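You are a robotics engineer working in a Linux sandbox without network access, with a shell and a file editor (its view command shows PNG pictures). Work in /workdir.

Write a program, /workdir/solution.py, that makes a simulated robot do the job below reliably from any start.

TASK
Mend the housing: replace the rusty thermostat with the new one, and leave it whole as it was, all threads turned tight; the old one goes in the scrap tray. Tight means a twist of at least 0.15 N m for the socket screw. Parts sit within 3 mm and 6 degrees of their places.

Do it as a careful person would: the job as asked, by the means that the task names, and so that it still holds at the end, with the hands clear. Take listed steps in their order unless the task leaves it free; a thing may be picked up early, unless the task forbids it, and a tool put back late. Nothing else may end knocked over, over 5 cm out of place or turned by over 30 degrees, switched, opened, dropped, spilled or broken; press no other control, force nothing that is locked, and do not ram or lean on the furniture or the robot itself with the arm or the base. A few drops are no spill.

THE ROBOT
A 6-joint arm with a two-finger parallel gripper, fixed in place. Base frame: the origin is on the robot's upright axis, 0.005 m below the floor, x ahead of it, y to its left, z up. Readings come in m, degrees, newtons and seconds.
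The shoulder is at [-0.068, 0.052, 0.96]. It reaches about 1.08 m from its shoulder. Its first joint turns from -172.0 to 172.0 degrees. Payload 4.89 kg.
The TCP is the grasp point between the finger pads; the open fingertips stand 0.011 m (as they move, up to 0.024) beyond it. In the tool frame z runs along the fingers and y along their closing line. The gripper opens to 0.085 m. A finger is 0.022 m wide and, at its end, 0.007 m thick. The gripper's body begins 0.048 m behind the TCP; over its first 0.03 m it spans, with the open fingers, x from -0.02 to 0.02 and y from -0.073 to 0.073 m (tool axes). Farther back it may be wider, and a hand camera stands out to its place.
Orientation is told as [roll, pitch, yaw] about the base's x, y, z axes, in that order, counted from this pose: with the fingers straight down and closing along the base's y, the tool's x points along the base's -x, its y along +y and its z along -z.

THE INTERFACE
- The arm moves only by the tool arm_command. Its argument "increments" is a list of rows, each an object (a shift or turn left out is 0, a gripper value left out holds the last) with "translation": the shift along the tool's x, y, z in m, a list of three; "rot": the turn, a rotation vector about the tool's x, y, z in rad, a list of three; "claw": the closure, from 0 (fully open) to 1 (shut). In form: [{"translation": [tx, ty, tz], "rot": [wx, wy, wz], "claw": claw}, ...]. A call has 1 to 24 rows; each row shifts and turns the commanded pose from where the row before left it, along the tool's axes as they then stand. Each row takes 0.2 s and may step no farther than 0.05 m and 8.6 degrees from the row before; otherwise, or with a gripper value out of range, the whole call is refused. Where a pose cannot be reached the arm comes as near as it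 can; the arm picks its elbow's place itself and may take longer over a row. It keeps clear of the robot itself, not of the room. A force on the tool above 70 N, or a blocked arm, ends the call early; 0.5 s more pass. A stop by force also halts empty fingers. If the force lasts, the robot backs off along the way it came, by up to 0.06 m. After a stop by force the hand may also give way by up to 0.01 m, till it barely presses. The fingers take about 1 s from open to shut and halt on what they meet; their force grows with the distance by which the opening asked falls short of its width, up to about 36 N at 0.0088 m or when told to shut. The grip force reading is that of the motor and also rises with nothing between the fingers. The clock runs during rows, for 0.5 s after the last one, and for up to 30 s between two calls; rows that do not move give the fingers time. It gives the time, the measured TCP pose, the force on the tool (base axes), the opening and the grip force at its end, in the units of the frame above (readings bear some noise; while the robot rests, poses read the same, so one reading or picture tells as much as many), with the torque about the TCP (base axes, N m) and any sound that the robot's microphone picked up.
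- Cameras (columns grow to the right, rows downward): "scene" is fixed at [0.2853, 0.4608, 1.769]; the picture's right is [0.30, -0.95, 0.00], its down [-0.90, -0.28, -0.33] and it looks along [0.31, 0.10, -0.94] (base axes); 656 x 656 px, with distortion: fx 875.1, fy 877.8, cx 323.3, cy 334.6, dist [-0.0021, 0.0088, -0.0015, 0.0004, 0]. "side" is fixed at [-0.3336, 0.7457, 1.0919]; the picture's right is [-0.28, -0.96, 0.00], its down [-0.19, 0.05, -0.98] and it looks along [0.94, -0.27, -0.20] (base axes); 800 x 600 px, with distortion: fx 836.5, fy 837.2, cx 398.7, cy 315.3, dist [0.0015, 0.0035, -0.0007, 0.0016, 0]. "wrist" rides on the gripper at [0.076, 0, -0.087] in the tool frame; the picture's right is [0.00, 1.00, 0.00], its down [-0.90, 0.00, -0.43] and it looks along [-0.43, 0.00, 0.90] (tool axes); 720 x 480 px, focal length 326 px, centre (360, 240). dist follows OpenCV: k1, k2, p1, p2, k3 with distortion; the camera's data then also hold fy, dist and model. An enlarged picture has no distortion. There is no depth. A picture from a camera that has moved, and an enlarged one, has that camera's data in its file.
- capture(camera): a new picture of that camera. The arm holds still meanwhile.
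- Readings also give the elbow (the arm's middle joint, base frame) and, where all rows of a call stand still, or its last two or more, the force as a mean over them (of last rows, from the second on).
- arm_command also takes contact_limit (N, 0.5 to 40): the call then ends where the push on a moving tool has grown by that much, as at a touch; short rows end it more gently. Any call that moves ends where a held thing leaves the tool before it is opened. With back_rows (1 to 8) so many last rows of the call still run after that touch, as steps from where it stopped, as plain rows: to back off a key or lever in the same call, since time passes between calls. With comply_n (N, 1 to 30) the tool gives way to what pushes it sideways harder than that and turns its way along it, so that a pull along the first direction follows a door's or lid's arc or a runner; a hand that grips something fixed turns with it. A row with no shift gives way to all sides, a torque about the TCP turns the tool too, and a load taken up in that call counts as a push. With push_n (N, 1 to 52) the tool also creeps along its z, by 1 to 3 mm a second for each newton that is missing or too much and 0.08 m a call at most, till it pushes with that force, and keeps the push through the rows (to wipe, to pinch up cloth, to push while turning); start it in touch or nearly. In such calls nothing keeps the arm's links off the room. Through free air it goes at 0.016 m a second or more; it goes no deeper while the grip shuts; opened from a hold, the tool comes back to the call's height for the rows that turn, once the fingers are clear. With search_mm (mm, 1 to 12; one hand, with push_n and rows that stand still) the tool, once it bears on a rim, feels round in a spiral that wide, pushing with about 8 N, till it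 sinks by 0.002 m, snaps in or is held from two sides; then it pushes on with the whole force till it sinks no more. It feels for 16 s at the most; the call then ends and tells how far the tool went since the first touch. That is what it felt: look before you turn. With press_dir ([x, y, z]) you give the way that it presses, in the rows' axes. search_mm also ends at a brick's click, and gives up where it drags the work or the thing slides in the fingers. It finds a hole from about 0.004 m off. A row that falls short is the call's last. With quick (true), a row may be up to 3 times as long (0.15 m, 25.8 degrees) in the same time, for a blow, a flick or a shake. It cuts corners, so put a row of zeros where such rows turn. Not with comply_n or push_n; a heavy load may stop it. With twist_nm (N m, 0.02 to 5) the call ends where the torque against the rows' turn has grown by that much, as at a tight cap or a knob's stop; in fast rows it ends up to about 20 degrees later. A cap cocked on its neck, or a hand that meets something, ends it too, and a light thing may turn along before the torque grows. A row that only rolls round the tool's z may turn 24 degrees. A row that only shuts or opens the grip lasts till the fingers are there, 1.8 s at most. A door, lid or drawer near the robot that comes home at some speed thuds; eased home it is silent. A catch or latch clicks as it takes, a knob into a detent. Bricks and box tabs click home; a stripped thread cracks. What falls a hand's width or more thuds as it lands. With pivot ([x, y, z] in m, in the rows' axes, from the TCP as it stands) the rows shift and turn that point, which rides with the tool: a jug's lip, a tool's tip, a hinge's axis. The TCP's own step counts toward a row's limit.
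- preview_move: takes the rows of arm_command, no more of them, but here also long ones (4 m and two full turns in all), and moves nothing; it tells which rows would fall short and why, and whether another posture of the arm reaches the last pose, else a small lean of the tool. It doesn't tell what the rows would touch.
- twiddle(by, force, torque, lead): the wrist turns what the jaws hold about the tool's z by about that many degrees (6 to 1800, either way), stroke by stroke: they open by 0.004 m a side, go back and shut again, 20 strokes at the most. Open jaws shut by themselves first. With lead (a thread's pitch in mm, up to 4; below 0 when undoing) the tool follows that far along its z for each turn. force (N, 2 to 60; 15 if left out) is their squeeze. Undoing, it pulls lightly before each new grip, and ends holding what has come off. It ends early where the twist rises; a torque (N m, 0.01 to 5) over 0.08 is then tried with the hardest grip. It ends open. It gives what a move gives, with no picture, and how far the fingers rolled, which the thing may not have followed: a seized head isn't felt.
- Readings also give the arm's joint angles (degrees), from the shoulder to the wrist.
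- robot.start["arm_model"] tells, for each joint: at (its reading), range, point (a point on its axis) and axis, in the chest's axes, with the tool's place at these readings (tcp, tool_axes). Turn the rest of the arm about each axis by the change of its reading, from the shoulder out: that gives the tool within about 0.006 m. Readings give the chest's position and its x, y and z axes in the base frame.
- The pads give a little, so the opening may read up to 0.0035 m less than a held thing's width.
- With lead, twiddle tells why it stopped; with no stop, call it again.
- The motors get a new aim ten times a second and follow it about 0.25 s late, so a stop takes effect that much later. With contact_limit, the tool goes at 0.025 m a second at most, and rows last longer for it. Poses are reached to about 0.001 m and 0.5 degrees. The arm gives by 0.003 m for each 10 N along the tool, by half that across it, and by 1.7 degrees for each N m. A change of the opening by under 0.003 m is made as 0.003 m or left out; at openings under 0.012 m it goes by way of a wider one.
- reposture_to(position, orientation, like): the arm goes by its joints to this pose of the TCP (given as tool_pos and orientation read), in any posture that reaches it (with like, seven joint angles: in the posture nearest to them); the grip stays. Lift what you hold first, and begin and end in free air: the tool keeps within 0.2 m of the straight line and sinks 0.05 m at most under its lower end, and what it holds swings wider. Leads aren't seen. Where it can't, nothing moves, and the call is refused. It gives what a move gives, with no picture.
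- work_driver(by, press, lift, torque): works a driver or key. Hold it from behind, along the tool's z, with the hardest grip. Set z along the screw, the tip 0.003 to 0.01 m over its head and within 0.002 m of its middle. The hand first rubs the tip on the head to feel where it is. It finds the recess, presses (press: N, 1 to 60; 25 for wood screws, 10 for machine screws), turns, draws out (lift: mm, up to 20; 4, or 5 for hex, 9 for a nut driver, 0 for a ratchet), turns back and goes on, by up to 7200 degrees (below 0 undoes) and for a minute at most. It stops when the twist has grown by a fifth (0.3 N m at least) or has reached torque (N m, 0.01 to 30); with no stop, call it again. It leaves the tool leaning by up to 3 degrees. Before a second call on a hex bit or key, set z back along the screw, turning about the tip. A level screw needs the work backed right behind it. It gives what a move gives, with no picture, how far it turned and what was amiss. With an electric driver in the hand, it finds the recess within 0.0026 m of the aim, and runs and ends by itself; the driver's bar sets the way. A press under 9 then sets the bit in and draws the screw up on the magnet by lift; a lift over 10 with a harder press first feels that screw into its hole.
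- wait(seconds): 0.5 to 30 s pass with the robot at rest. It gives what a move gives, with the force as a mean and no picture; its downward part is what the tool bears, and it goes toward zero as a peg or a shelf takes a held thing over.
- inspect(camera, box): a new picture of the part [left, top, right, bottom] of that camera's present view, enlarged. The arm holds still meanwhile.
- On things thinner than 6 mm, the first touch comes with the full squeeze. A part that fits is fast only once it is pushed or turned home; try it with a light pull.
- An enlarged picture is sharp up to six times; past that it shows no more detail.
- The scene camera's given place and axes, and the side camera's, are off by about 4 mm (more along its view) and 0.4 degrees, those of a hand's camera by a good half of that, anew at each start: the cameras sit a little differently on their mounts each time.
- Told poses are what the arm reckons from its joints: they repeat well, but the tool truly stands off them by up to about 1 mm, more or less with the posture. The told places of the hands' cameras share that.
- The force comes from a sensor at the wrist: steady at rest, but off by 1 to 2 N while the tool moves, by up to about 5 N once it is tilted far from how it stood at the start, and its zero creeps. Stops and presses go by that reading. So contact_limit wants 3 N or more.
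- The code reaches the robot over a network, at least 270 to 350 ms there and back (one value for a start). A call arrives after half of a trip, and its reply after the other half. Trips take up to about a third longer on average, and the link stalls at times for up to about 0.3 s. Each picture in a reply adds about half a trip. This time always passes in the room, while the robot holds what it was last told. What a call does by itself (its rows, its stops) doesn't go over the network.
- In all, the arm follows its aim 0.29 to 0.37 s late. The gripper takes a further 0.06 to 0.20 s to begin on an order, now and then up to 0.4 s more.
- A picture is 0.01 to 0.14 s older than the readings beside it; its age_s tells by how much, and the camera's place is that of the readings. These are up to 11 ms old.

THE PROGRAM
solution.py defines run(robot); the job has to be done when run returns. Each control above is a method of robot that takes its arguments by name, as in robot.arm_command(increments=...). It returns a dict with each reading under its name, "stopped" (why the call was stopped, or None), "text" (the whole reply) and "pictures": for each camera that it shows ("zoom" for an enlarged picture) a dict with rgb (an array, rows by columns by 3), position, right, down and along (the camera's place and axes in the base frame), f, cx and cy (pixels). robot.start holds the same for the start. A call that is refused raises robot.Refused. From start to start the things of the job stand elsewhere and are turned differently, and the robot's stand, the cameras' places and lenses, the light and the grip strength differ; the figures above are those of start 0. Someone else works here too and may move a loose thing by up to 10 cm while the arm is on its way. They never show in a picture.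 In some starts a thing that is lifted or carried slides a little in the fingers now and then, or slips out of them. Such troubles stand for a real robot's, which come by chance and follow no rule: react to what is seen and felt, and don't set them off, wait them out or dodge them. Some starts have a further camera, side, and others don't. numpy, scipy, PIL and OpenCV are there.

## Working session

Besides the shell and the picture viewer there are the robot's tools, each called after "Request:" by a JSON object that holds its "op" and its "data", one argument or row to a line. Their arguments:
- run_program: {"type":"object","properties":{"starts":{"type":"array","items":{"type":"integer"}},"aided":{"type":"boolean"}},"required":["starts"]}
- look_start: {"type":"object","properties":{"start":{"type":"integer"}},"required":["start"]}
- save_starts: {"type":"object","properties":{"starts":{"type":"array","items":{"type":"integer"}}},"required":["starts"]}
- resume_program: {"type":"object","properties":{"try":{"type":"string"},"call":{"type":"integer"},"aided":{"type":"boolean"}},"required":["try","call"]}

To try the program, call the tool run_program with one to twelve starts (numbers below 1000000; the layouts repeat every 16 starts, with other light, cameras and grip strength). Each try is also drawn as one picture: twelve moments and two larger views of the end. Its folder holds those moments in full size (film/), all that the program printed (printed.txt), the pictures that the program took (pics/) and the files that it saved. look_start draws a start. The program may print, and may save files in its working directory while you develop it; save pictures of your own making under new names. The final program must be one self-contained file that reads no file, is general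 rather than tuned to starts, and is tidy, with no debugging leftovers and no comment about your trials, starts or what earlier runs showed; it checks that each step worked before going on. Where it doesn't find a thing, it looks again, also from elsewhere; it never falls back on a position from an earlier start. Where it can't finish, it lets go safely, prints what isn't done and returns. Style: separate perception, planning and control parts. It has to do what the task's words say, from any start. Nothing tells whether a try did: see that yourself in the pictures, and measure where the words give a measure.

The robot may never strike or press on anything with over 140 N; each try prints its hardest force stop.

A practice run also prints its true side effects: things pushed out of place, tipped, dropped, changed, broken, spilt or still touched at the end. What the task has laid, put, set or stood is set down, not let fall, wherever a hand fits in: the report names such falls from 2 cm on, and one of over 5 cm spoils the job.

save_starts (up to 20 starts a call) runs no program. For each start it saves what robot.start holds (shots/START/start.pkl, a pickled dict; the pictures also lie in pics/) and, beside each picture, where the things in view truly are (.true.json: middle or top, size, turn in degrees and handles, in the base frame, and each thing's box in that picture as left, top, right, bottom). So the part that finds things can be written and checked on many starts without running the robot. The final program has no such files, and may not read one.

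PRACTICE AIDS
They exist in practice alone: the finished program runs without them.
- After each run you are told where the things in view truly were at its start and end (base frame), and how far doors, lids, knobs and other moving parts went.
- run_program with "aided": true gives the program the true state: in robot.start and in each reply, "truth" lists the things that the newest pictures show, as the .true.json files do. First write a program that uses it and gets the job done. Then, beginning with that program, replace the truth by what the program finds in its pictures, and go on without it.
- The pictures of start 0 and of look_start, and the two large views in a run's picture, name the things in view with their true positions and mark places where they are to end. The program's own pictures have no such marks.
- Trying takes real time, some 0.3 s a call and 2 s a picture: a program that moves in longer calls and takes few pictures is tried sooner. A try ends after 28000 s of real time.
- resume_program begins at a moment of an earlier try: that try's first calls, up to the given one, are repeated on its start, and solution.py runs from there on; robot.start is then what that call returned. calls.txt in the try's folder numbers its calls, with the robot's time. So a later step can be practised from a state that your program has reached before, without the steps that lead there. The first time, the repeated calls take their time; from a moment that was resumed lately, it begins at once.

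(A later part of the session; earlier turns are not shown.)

View /workdir/pics/m0.png

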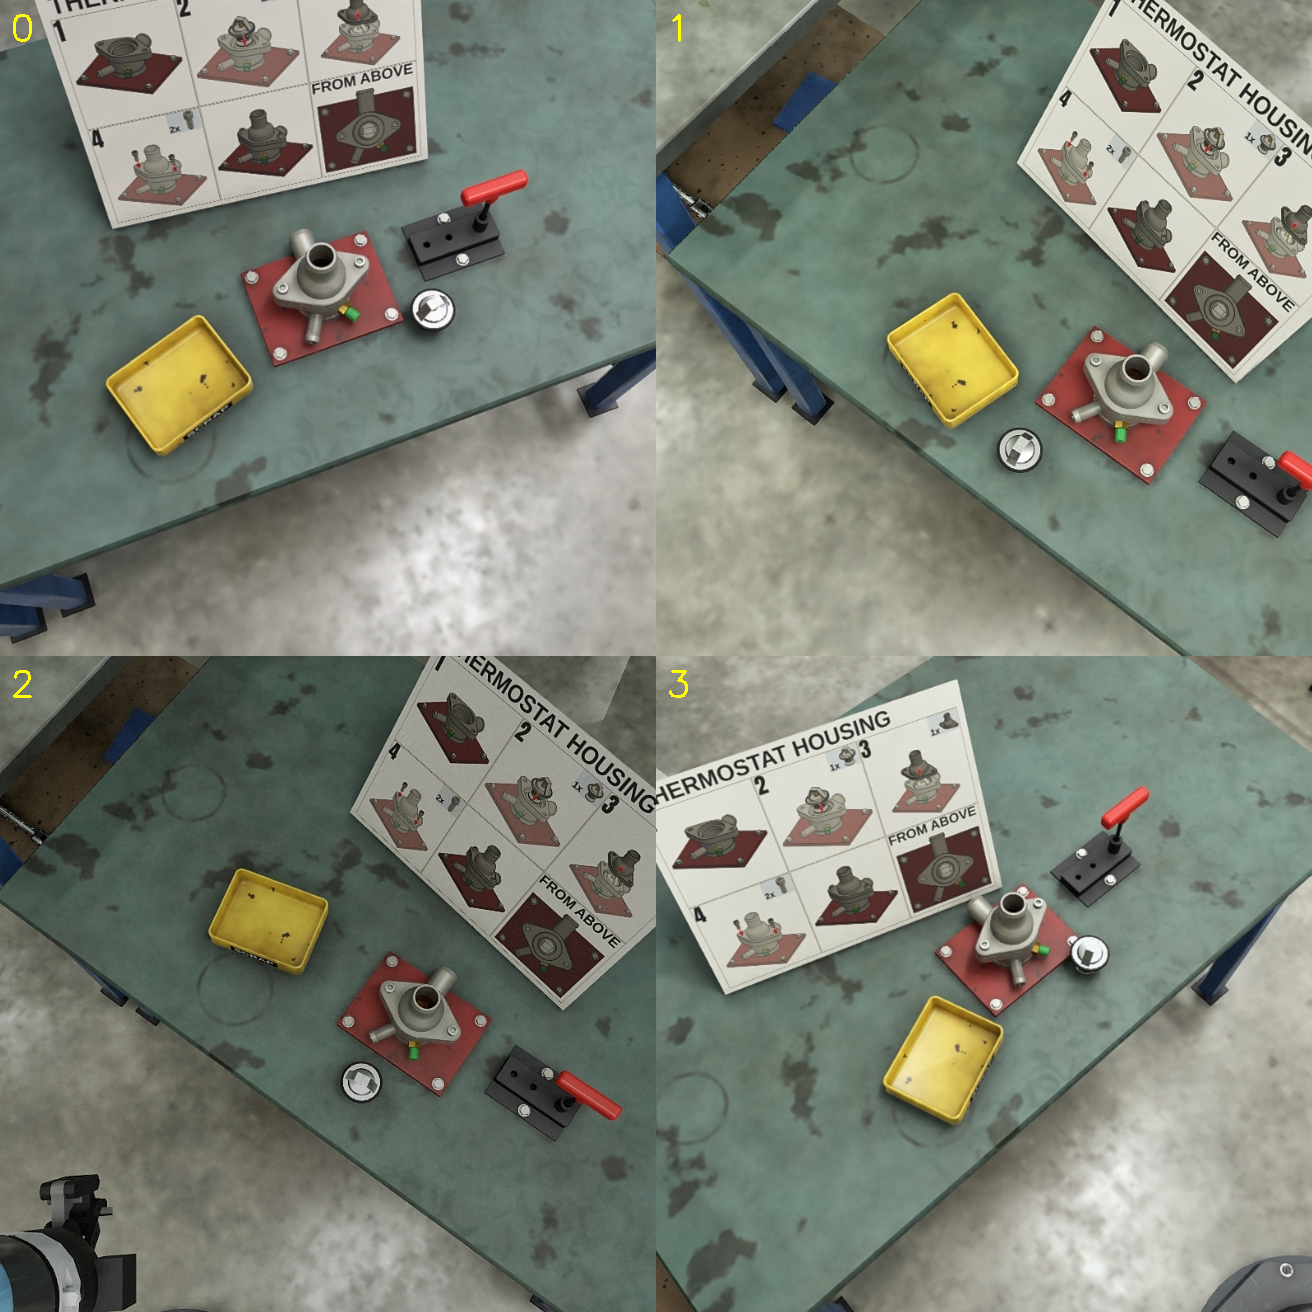

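View /workdir/pics/m1.png

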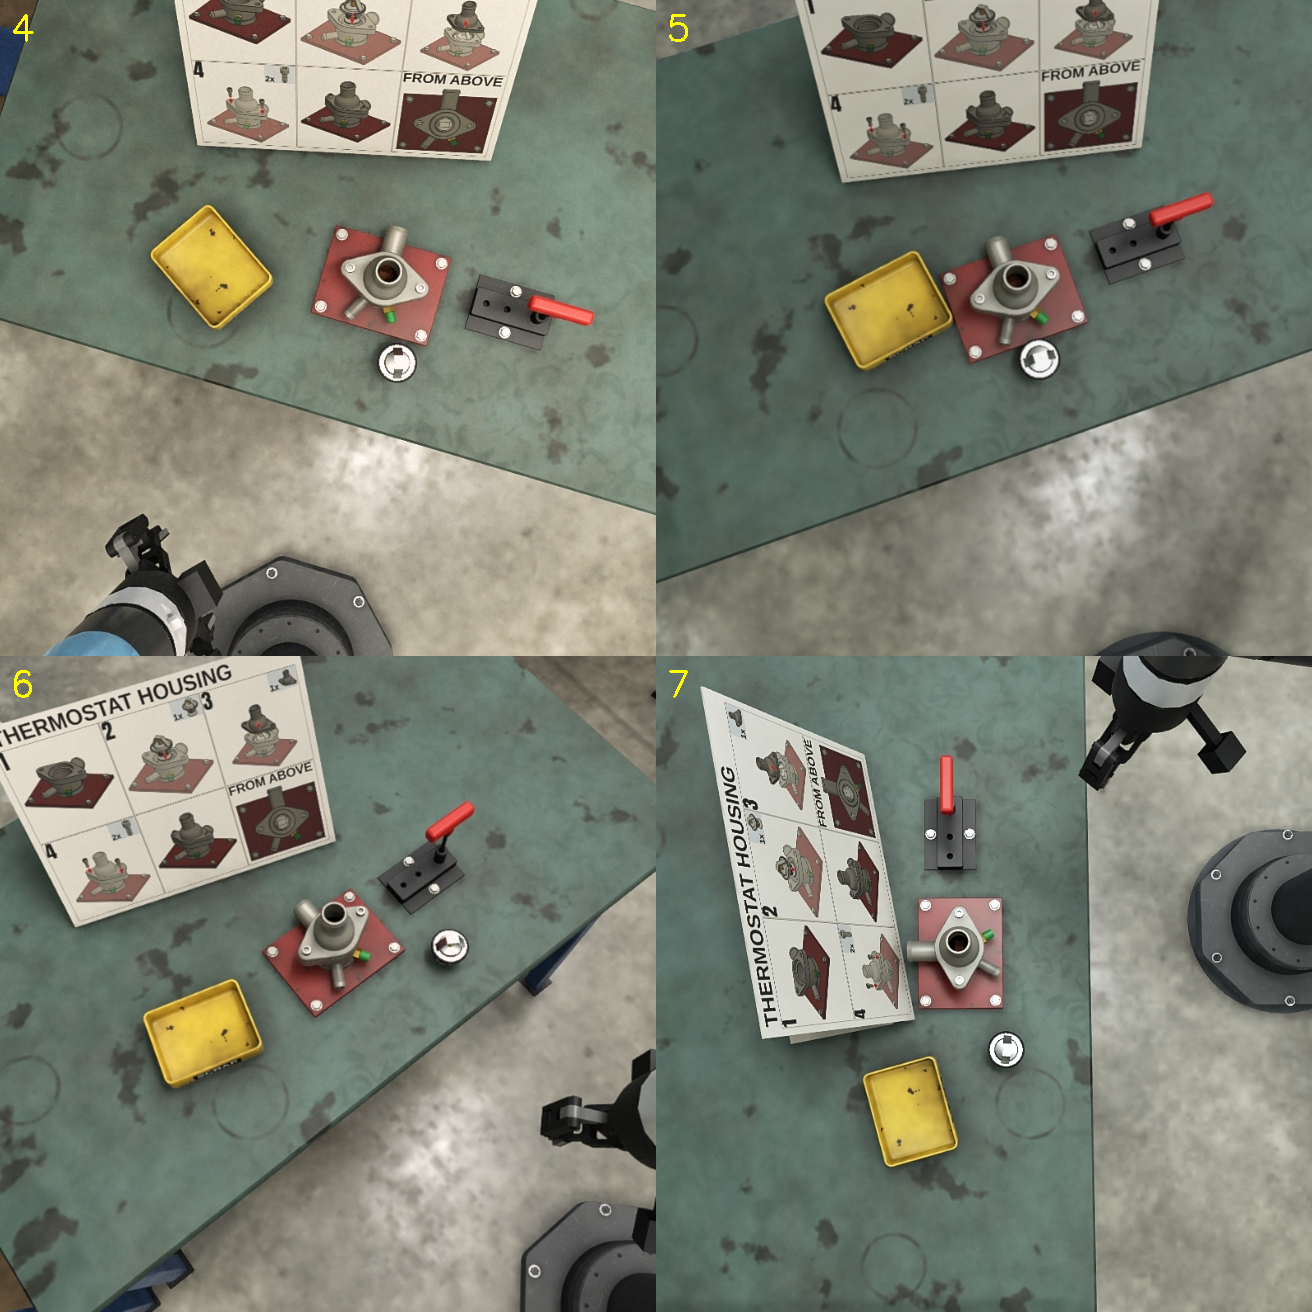

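View /workdir/pics/m2.png

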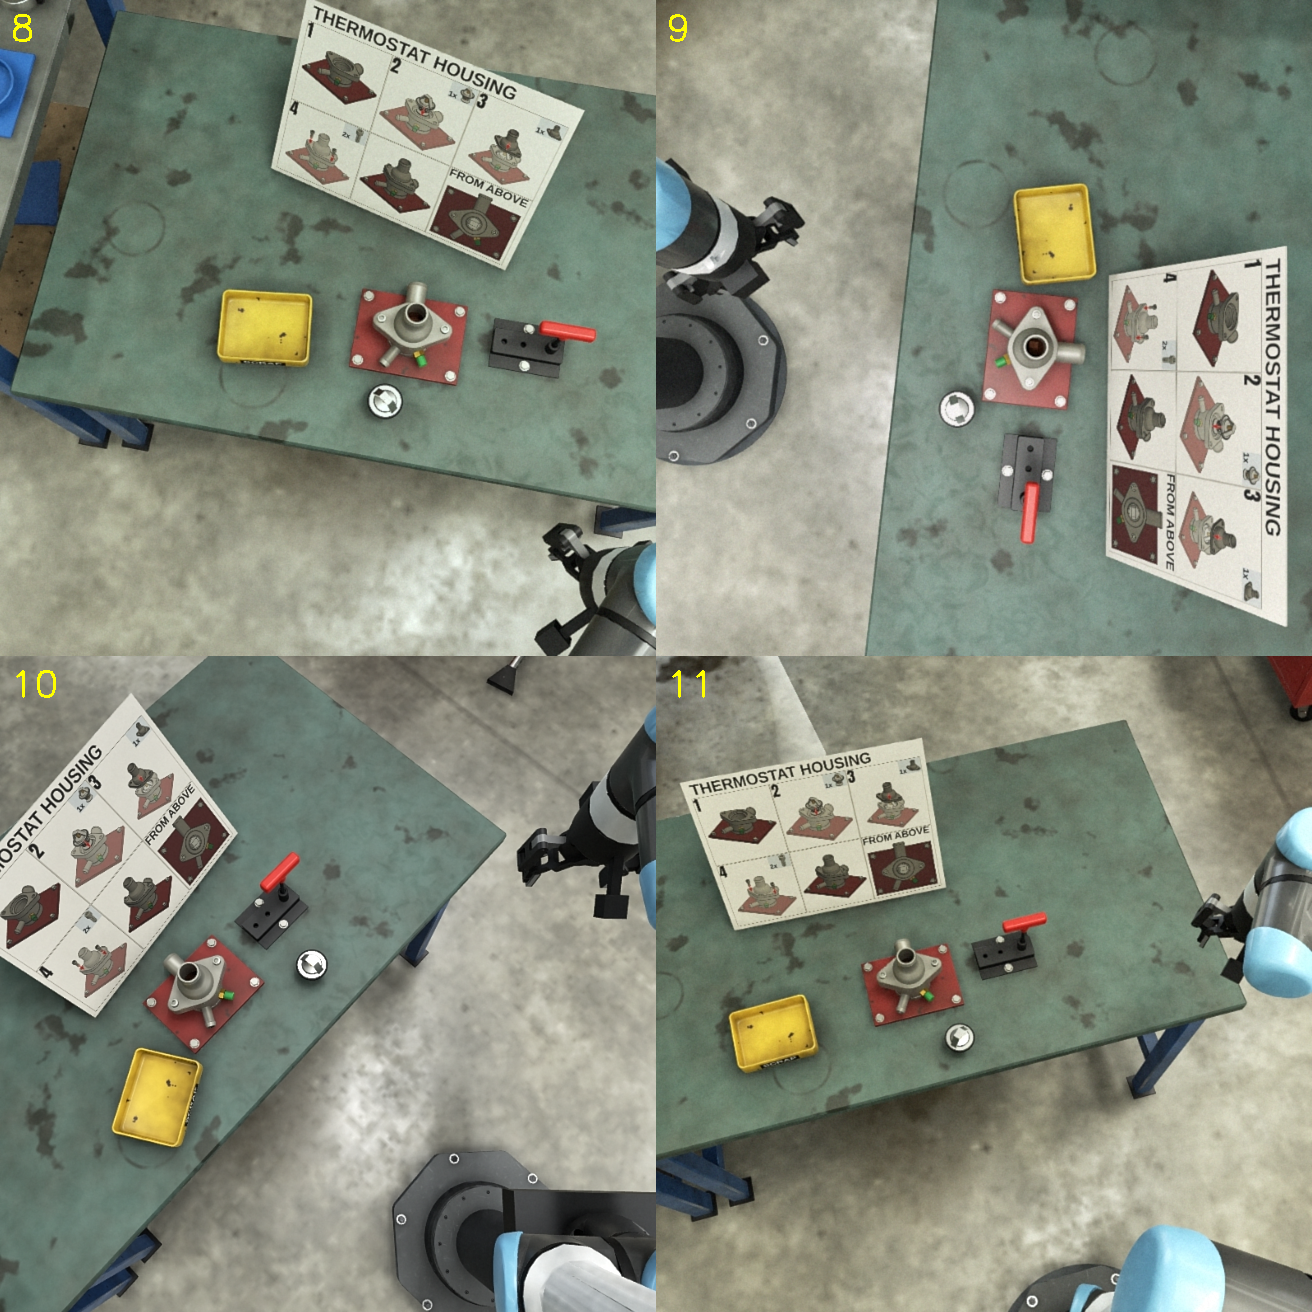

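View /workdir/pics/m3.png

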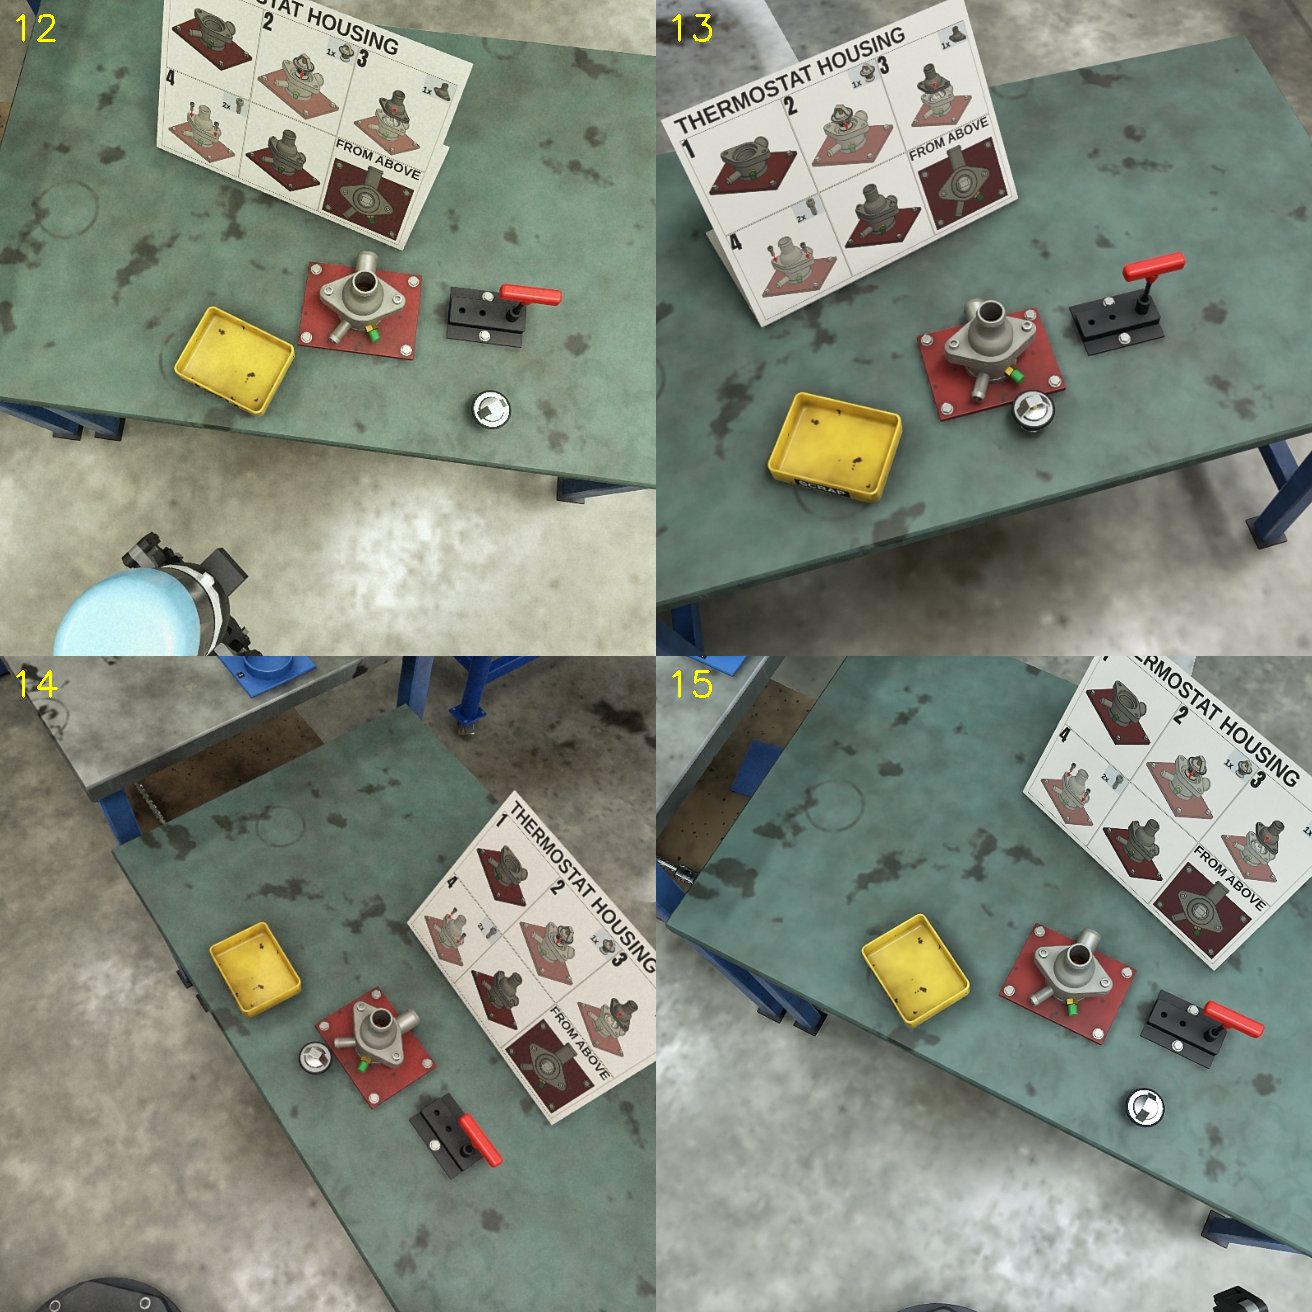

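```bash
cd /workdir; mkdir -p dev; cat > dev/base.py <<'E'
import pickle
import numpy as np, cv2
from scipy.spatial.transform import Rotation as Rot
R0=np.diag([-1.,1.,-1.])
def Rof(o): return Rot.from_euler('xyz',o,degrees=True).as_matrix()@R0
def Ryaw(y): return Rof([0,0,y])
class Arm:
    def __init__(s,robot):
        s.r=robot; s.last=robot.start; s.log=[]; s.truth={}
        s.note(robot.start)
        s.sync()
    def note(s,o):
        for t in o.get('truth',[]) or []:
            pass
        if 'tool_pos' in o: s.last=o
        return o
    def sync(s):
        s.p=np.array(s.last['tool_pos']); s.R=Rof(s.last['orientation'])
    @property
    def pos(s): return np.array(s.last['tool_pos'])
    def go(s,p=None,R=None,claw=None,step=0.04,hold=0,show=False,**kw):
        p=s.p if p is None else np.array(p,float); R=s.R if R is None else R
        rv=Rot.from_matrix(s.R.T@R).as_rotvec()
        n=int(max(1,np.ceil(np.linalg.norm(p-s.p)/step),np.ceil(np.degrees(np.linalg.norm(rv))/8)))
        rows=[];Rc=s.R.copy();d=(p-s.p)/n
        for i in range(n):
            row={'translation':(Rc.T@d).tolist(),'rot':(rv/n).tolist()}
            if claw is not None: row['claw']=claw
            rows.append(row);Rc=Rc@Rot.from_rotvec(rv/n).as_matrix()
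        rows+=[{'translation':[0,0,0]}]*hold
        for i in range(0,len(rows),24):
            o=s.note(s.r.arm_command(increments=rows[i:i+24],**kw))
            if o['stopped']: break
        s.p=p;s.R=R
        print('go',np.round(p,4),'err',np.round((s.pos-p)*1000,1),o['orientation'],'F',o['force'],'T',o['ft_torque'],'w',o['gripper_width'],o['gripper_force'],'t',o['time_s'],o['stopped'],list(o['pictures']))
        if show: print(o['text'])
        if o['stopped']: s.sync()
        return o
    def snap(s,name,cam='wrist',box=None):
        o=s.r.capture(camera=cam) if box is None else s.r.inspect(camera=cam,box=[int(b) for b in box])
        pic=list(o['pictures'].values())[0]
        pickle.dump({'pic':pic,'truth':o.get('truth'),'tool':(s.last['tool_pos'],s.last['orientation'])},open(name+'.pkl','wb'))
        cv2.imwrite(name+'.png',pic['rgb'][...,::-1])
        return o
E
cat dev/base.py > solution.py; cat >> solution.py <<'E'
def run(robot):
    a=Arm(robot)
    print(robot.start['truth'])
    o=a.snap('z_sheet','side',[0,200,330,450]); print(o['text']); print({k:v for k,v in o['pictures']['zoom'].items() if k!='rgb'}, o.keys())
    a.snap('z_side','side',[220,290,440,470])
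    a.snap('z_scene','scene',[230,160,540,380])
    a.snap('z_sheet2','scene',[290,50,440,190])
    H=np.array([0.66,0.583,0.745]); yaw=-52
    ex=np.array([np.cos(np.radians(yaw)),np.sin(np.radians(yaw)),0]);ey=np.array([-ex[1],ex[0],0]);ez=np.array([0,0,1.])
    a.go(H+ez*0.28-ey*0.08,Ryaw(yaw+90),show=True)
    o=a.snap('w0'); print(o['text'])
    a.go(H+ez*0.17-ey*0.0); a.snap('w1')
    a.snap('w1z',box=[240,120,480,280])
    a.go(H+ez*0.17+ey*0.06); a.snap('w2')
    a.go(H+ez*0.17+ex*0.18+ey*0.0); a.snap('w3')
    a.snap('w3z',box=[200,100,480,300])
    N=np.array([0.675,0.446,0.745])
    a.go(N+ez*0.17); a.snap('w4')
    a.go(N+ez*0.10); a.snap('w5')
    a.snap('w5z',box=[280,160,440,320])
    a.go(N+ez*0.17)
    for c in [0.2,0.4,0.6,0.7,0.8,0.9,1.0]:
        a.go(claw=c); a.snap('c%d'%(c*10))
E
```

```text
(no output)
```

Request:
{"op": "run_program", "data": {
  "starts": [0],
  "aided": true
}}

```text
start 0: the program ran to its end; ended at 36 s after 34 calls; force stops 0; side effects: none; picture: runs/002_start0/film.png
truly, at the start (base frame, m): new thermostat middle [0.675, 0.446, 0.773], turned -41.0 degrees; water outlet middle [0.66, 0.583, 0.839], turned -52.0 degrees; socket screw middle [0.631, 0.62, 0.81], turned -52.0 degrees; socket screw middle [0.69, 0.545, 0.81], turned -52.0 degrees; rusty thermostat middle [0.66, 0.583, 0.797], turned -52.0 degrees; scrap top [0.498, 0.706, 0.749], turned -34.0 degrees
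truly, at the end (base frame, m): new thermostat middle [0.675, 0.446, 0.773], turned -41.0 degrees; water outlet middle [0.66, 0.583, 0.839], turned -52.0 degrees; socket screw middle [0.631, 0.62, 0.81], turned -52.0 degrees; socket screw middle [0.69, 0.545, 0.81], turned -52.0 degrees; rusty thermostat middle [0.66, 0.583, 0.797], turned -52.0 degrees; scrap top [0.498, 0.706, 0.749], turned -34.0 degrees; hex key middle [0.807, 0.419, 0.818], turned -52.0 degrees; leaflet middle [0.86, 0.737, 0.878], turned -58.0 degrees; scrap tray middle [0.498, 0.706, 0.762], turned -34.0 degrees
([-0.1875,  0.054 , -0.9808]), 'along': array([ 0.9425, -0.2713, -0.1951]), 'f': 2012.1, 'cx': 963.0, 'cy': 277.0, 'age_s': 0.027} dict_keys(['stopped', 'text', '2.41 times; it has an f, cx and cy of its own', 'truth', 'pictures'])
go [0.597  0.5337 1.025 ] err [ 0.8 -0.5 -0.6] [0.0, 0.1, 37.8] F [0.3, 0.5, 0.3] T [-0.1, 0.04, -0.01] w 0.0852 0.2 t 6.2 None []
time_s: 6.2
tool_pos: [0.5978, 0.5332, 1.0244]
orientation: [0.0, 0.1, 37.8]
force: [0.3, 0.5, 0.3]
ft_torque: [-0.1, 0.04, -0.01]
gripper_width: 0.0852
gripper_force: 0.2
joint angles: [34.6, 36.9, 0.0, 58.0, 94.8, 90.0, -3.3]
elbow: [0.266, 0.15, 1.3]
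joints allow a turn about the tool's z of: [170.0, -170.0]
chest position: [0.0001, -0.0001, 0.96]
chest axes: [[1.0, -0.0001, -0.0001], [0.0001, 1.0, 0.0], [0.0001, 0.0, 1.0]]
taken
go [0.66  0.583 0.915] err [ 0.1 -0.9 -0.1] [0.0, 0.1, 37.8] F [-0.3, 0.2, 0.6] T [-0.05, -0.05, 0.0] w 0.0852 0.0 t 8.5 None []
go [0.7073 0.6199 0.915 ] err [-0.3 -0.8 -0.7] [0.0, 0.0, 37.8] F [0.3, -0.4, 0.3] T [0.02, 0.03, 0.0] w 0.0852 0.1 t 11.2 None []
go [0.7708 0.4412 0.915 ] err [-0.5 -1.5 -0.2] [0.1, -0.1, 37.8] F [0.1, -0.2, 1.0] T [-0.01, 0.02, 0.0] w 0.0852 0.0 t 13.8 None []
go [0.675 0.446 0.915] err [ 0.1 -0.6 -0.3] [-0.1, -0.2, 37.8] F [0.1, -0.1, 1.7] T [0.01, 0.03, -0.01] w 0.0852 0.0 t 16.7 None []
go [0.675 0.446 0.845] err [-0.5 -1.  -0.3] [0.0, 0.0, 37.8] F [0.1, 0.4, 1.6] T [-0.07, 0.03, 0.0] w 0.0852 0.0 t 18.6 None []
go [0.675 0.446 0.915] err [-0.4 -0.9 -0.2] [0.0, -0.1, 37.8] F [1.0, -0.3, -0.5] T [0.02, 0.15, -0.02] w 0.0852 0.1 t 21.3 None []
go [0.675 0.446 0.915] err [-0.4 -0.9 -0.2] [0.0, 0.0, 37.8] F [0.7, -0.3, -0.5] T [0.03, 0.11, -0.01] w 0.0684 0.0 t 22.7 None []
go [0.675 0.446 0.915] err [-0.5 -0.9 -0.2] [0.0, 0.0, 37.8] F [0.6, -0.5, -0.6] T [0.05, 0.09, -0.02] w 0.0512 0.1 t 25.1 None []
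go [0.675 0.446 0.915] err [-0.5 -0.9 -0.2] [0.0, 0.0, 37.8] F [0.4, -0.3, -0.2] T [0.03, 0.05, -0.02] w 0.0343 0.0 t 27.4 None []
go [0.675 0.446 0.915] err [-0.5 -0.9 -0.2] [0.0, 0.0, 37.8] F [0.7, -0.6, -0.2] T [0.08, 0.1, -0.02] w 0.0252 0.1 t 29.4 None []
go [0.675 0.446 0.915] err [-0.5 -0.9 -0.2] [0.0, 0.0, 37.8] F [1.0, -0.3, -0.8] T [0.03, 0.14, -0.01] w 0.0173 0.0 t 31.5 None []
go [0.675 0.446 0.915] err [-0.5 -0.9 -0.2] [0.0, 0.0, 37.8] F [0.7, -0.5, -0.4] T [0.07, 0.11, -0.01] w 0.0089 0.1 t 33.5 None []
go [0.675 0.446 0.915] err [-0.4 -0.9 -0.2] [0.0, -0.1, 37.8] F [0.5, -0.5, -0.6] T [0.06, 0.08, -0.02] w 0.0 28.9 t 35.6 None []
```

```bash
cd /workdir; ls -R runs/002_start0 | head -80; head -c 3000 runs/002_start0/printed.txt; cat > dev/mont.py <<'E'
import sys,cv2,numpy as np
# mont.py out cols width files...
out,cols,w=sys.argv[1],int(sys.argv[2]),int(sys.argv[3])
ims=[]
for f in sys.argv[4:]:
    im=cv2.imread(f); im=cv2.resize(im,(w,int(im.shape[0]*w/im.shape[1])),interpolation=cv2.INTER_AREA if w<im.shape[1] else cv2.INTER_CUBIC)
    cv2.putText(im,'/'.join(f.replace('/pics','').split('/')[-2:]),(4,14),0,0.45,(0,255,255),1); ims.append(im)
h=max(i.shape[0] for i in ims)
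ims=[np.pad(i,((0,h-i.shape[0]),(0,0),(0,0))) for i in ims]
while len(ims)%cols: ims.append(ims[0]*0)
cv2.imwrite(out,np.vstack([np.hstack(ims[i:i+cols]) for i in range(0,len(ims),cols)]))
E
cd runs/002_start0; python3 ../../dev/mont.py ../../pics/a.png 2 800 z_sheet.png z_side.png z_scene.png z_sheet2.png;  python3 ../../dev/mont.py ../../pics/b.png 2 720 w0.png w1.png w1z.png w2.png w3.png w3z.png; python3 ../../dev/mont.py ../../pics/c.png 2 720 w4.png w5.png w5z.png c6.png c8.png c10.png
```

```text
runs/002_start0:
c10.pkl
c10.png
c2.pkl
c2.png
c4.pkl
c4.png
c6.pkl
c6.png
c7.pkl
c7.png
c8.pkl
c8.png
c9.pkl
c9.png
calls.txt
film
film.png
pics
printed.txt
solution.py
w0.pkl
w0.png
w1.pkl
w1.png
w1z.pkl
w1z.png
w2.pkl
w2.png
w3.pkl
w3.png
w3z.pkl
w3z.png
w4.pkl
w4.png
w5.pkl
w5.png
w5z.pkl
w5z.png
z_scene.pkl
z_scene.png
z_sheet.pkl
z_sheet.png
z_sheet2.pkl
z_sheet2.png
z_side.pkl
z_side.png

runs/002_start0/film:
00_0s.png
01_6s.png
02_6s.png
03_12s.png
04_17s.png
05_17s.png
06_23s.png
07_23s.png
08_28s.png
09_34s.png
10_34s.png
11_36s.png

runs/002_start0/pics:
000_scene.json
000_scene.png
000_side.json
000_side.png
000_wrist.json
000_wrist.png
001_zoom.json
001_zoom.png
002_zoom.json
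002_zoom.png
003_zoom.json
003_zoom.png
004_zoom.json
004_zoom.png
007_wrist.json
007_wrist.png
009_wrist.json
[{'name': 'new thermostat', 'centre': [0.675, 0.446, 0.773], 'size': [0.055, 0.055, 0.057], 'yaw': -41.0, 'tilt': 0, 'foot_top_z': [0.745, 0.802]}, {'name': 'water outlet', 'centre': [0.66, 0.583, 0.839], 'size': [0.12, 0.072, 0.072], 'yaw': -52.0, 'tilt': 0, 'foot_top_z': [0.803, 0.875]}, {'name': 'socket screw', 'centre': [0.631, 0.62, 0.81], 'size': [0.013, 0.013, 0.028], 'yaw': -52.0, 'tilt': 0, 'foot_top_z': [0.796, 0.824]}, {'name': 'socket screw', 'centre': [0.69, 0.545, 0.81], 'size': [0.013, 0.013, 0.028], 'yaw': -52.0, 'tilt': 0, 'foot_top_z': [0.796, 0.824]}, {'name': 'rusty thermostat', 'centre': [0.66, 0.583, 0.797], 'size': [0.055, 0.055, 0.057], 'yaw': -52.0, 'tilt': 0, 'foot_top_z': [0.769, 0.826]}, {'name': 'scrap', 'top': [0.498, 0.706, 0.749], 'size': [0.134, 0.104], 'yaw': -34.0}]
2.41 times; it has an f, cx and cy of its own
{'position': array([-0.3336,  0.7457,  1.0919]), 'right': array([-0.2766, -0.961 ,  0.    ]), 'down': array([-0.1875,  0.054 , -0.9808]), 'along': array([ 0.9425, -0.2713, -0.1951]), 'f': 2012.1, 'cx': 963.0, 'cy': 277.0, 'age_s': 0.027} dict_keys(['stopped', 'text', '2.41 times; it has an f, cx and cy of its own', 'truth', 'pictures'])
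go [0.597  0.5337 1.025 ] err [ 0.8 -0.5 -0.6] [0.0, 0.1, 37.8] F [0.3, 0.5, 0.3] T [-0.1, 0.04, -0.01] w 0.0852 0.2 t 6.2 None []
time_s: 6.2
tool_pos: [0.5978, 0.5332, 1.0244]
orientation: [0.0, 0.1, 37.8]
force: [0.3, 0.5, 0.3]
ft_torque: [-0.1, 0.04, -0.01]
gripper_width: 0.0852
gripper_force: 0.2
joint angles: [34.6, 36.9, 0.0, 58.0, 94.8, 90.0, -3.3]
elbow: [0.266, 0.15, 1.3]
joints allow a turn about the tool's z of: [170.0, -170.0]
chest position: [0.0001, -0.0001, 0.96]
chest axes: [[1.0, -0.0001, -0.0001], [0.0001, 1.0, 0.0], [0.0001, 0.0, 1.0]]
taken
go [0.66  0.583 0.915] err [ 0.1 -0.9 -0.1] [0.0, 0.1, 37.8] F [-0.3, 0.2, 0.6] T [-0.05, -0.05, 0.0] w 0.0852 0.0 t 8.5 None []
go [0.7073 0.6199 0.915 ] err [-0.3 -0.8 -0.7] [0.0, 0.0, 37.8] F [0.3, -0.4, 0.3] T [0.02, 0.03, 0.0] w 0.0852 0.1 t 11.2 None []
go [0.7708 0.4412 0.915 ] err [-0.5 -1.5 -0.2] [0.1, -0.1, 37.8] F [0.1, -0.2, 1.0] T [-0.01, 0.02, 0.0] w 0.0852 0.0 t 13.8 None []
go [0.675 0.446 0.915] err [ 0.1 -0.6 -0.3] [-0.1, -0.2, 37.8] F [0.1, -0.1, 1.7] T [0.01, 0.03, -0.01] w 0.0852 0.0 t 16.7 None []
go [0.675 0.446 0.845] err [-0.5 -1.  -0.3] [0.0, 0.0, 37.8] F [0.1, 0.4, 1.6] T [-0.07, 0.03, 0.0] w 0.0852 0.0 t 18.6 None []
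go [0.675 0.446 0.915] err [-0.4 -0.9 -0.2] [0.0, -0.1, 37.8] F [1.0, -0.3, -0.5] T [0.02, 0.15, -0.02] w 0.0852 0.1 t 21.3 None []
go [0.675 0.446 0.915] err [-0.4 -0.9 -0.2] [0.0, 0.0, 37.8] F [0.7, -0.3, -0.5] T [0.03, 0.11, -0.01] w 0.0684 0.0 t 22.7 None []
go [0.675 0.446 0.915] err [-0.5 -0.9 -0.2] [0.0, 0.0, 37.8] F [0.6, -0.5, -0.6] T [0.05, 0.09, -0.02] w 0.0512 0.1 t 25.1 None []
go [0.675 0.446 0.915] err [-0.5 -0.9 -0.2] [0.0, 0.0, 37.8] F [0.4, -0.3, -0.2] T [0.03, 0.05, -0.02] w 0.0343 0.0 t 27.4 None []
go [0.675 0.446 0.915] err [-0.5 -0.9 -0.2] [0.0, 0.0, 37
```

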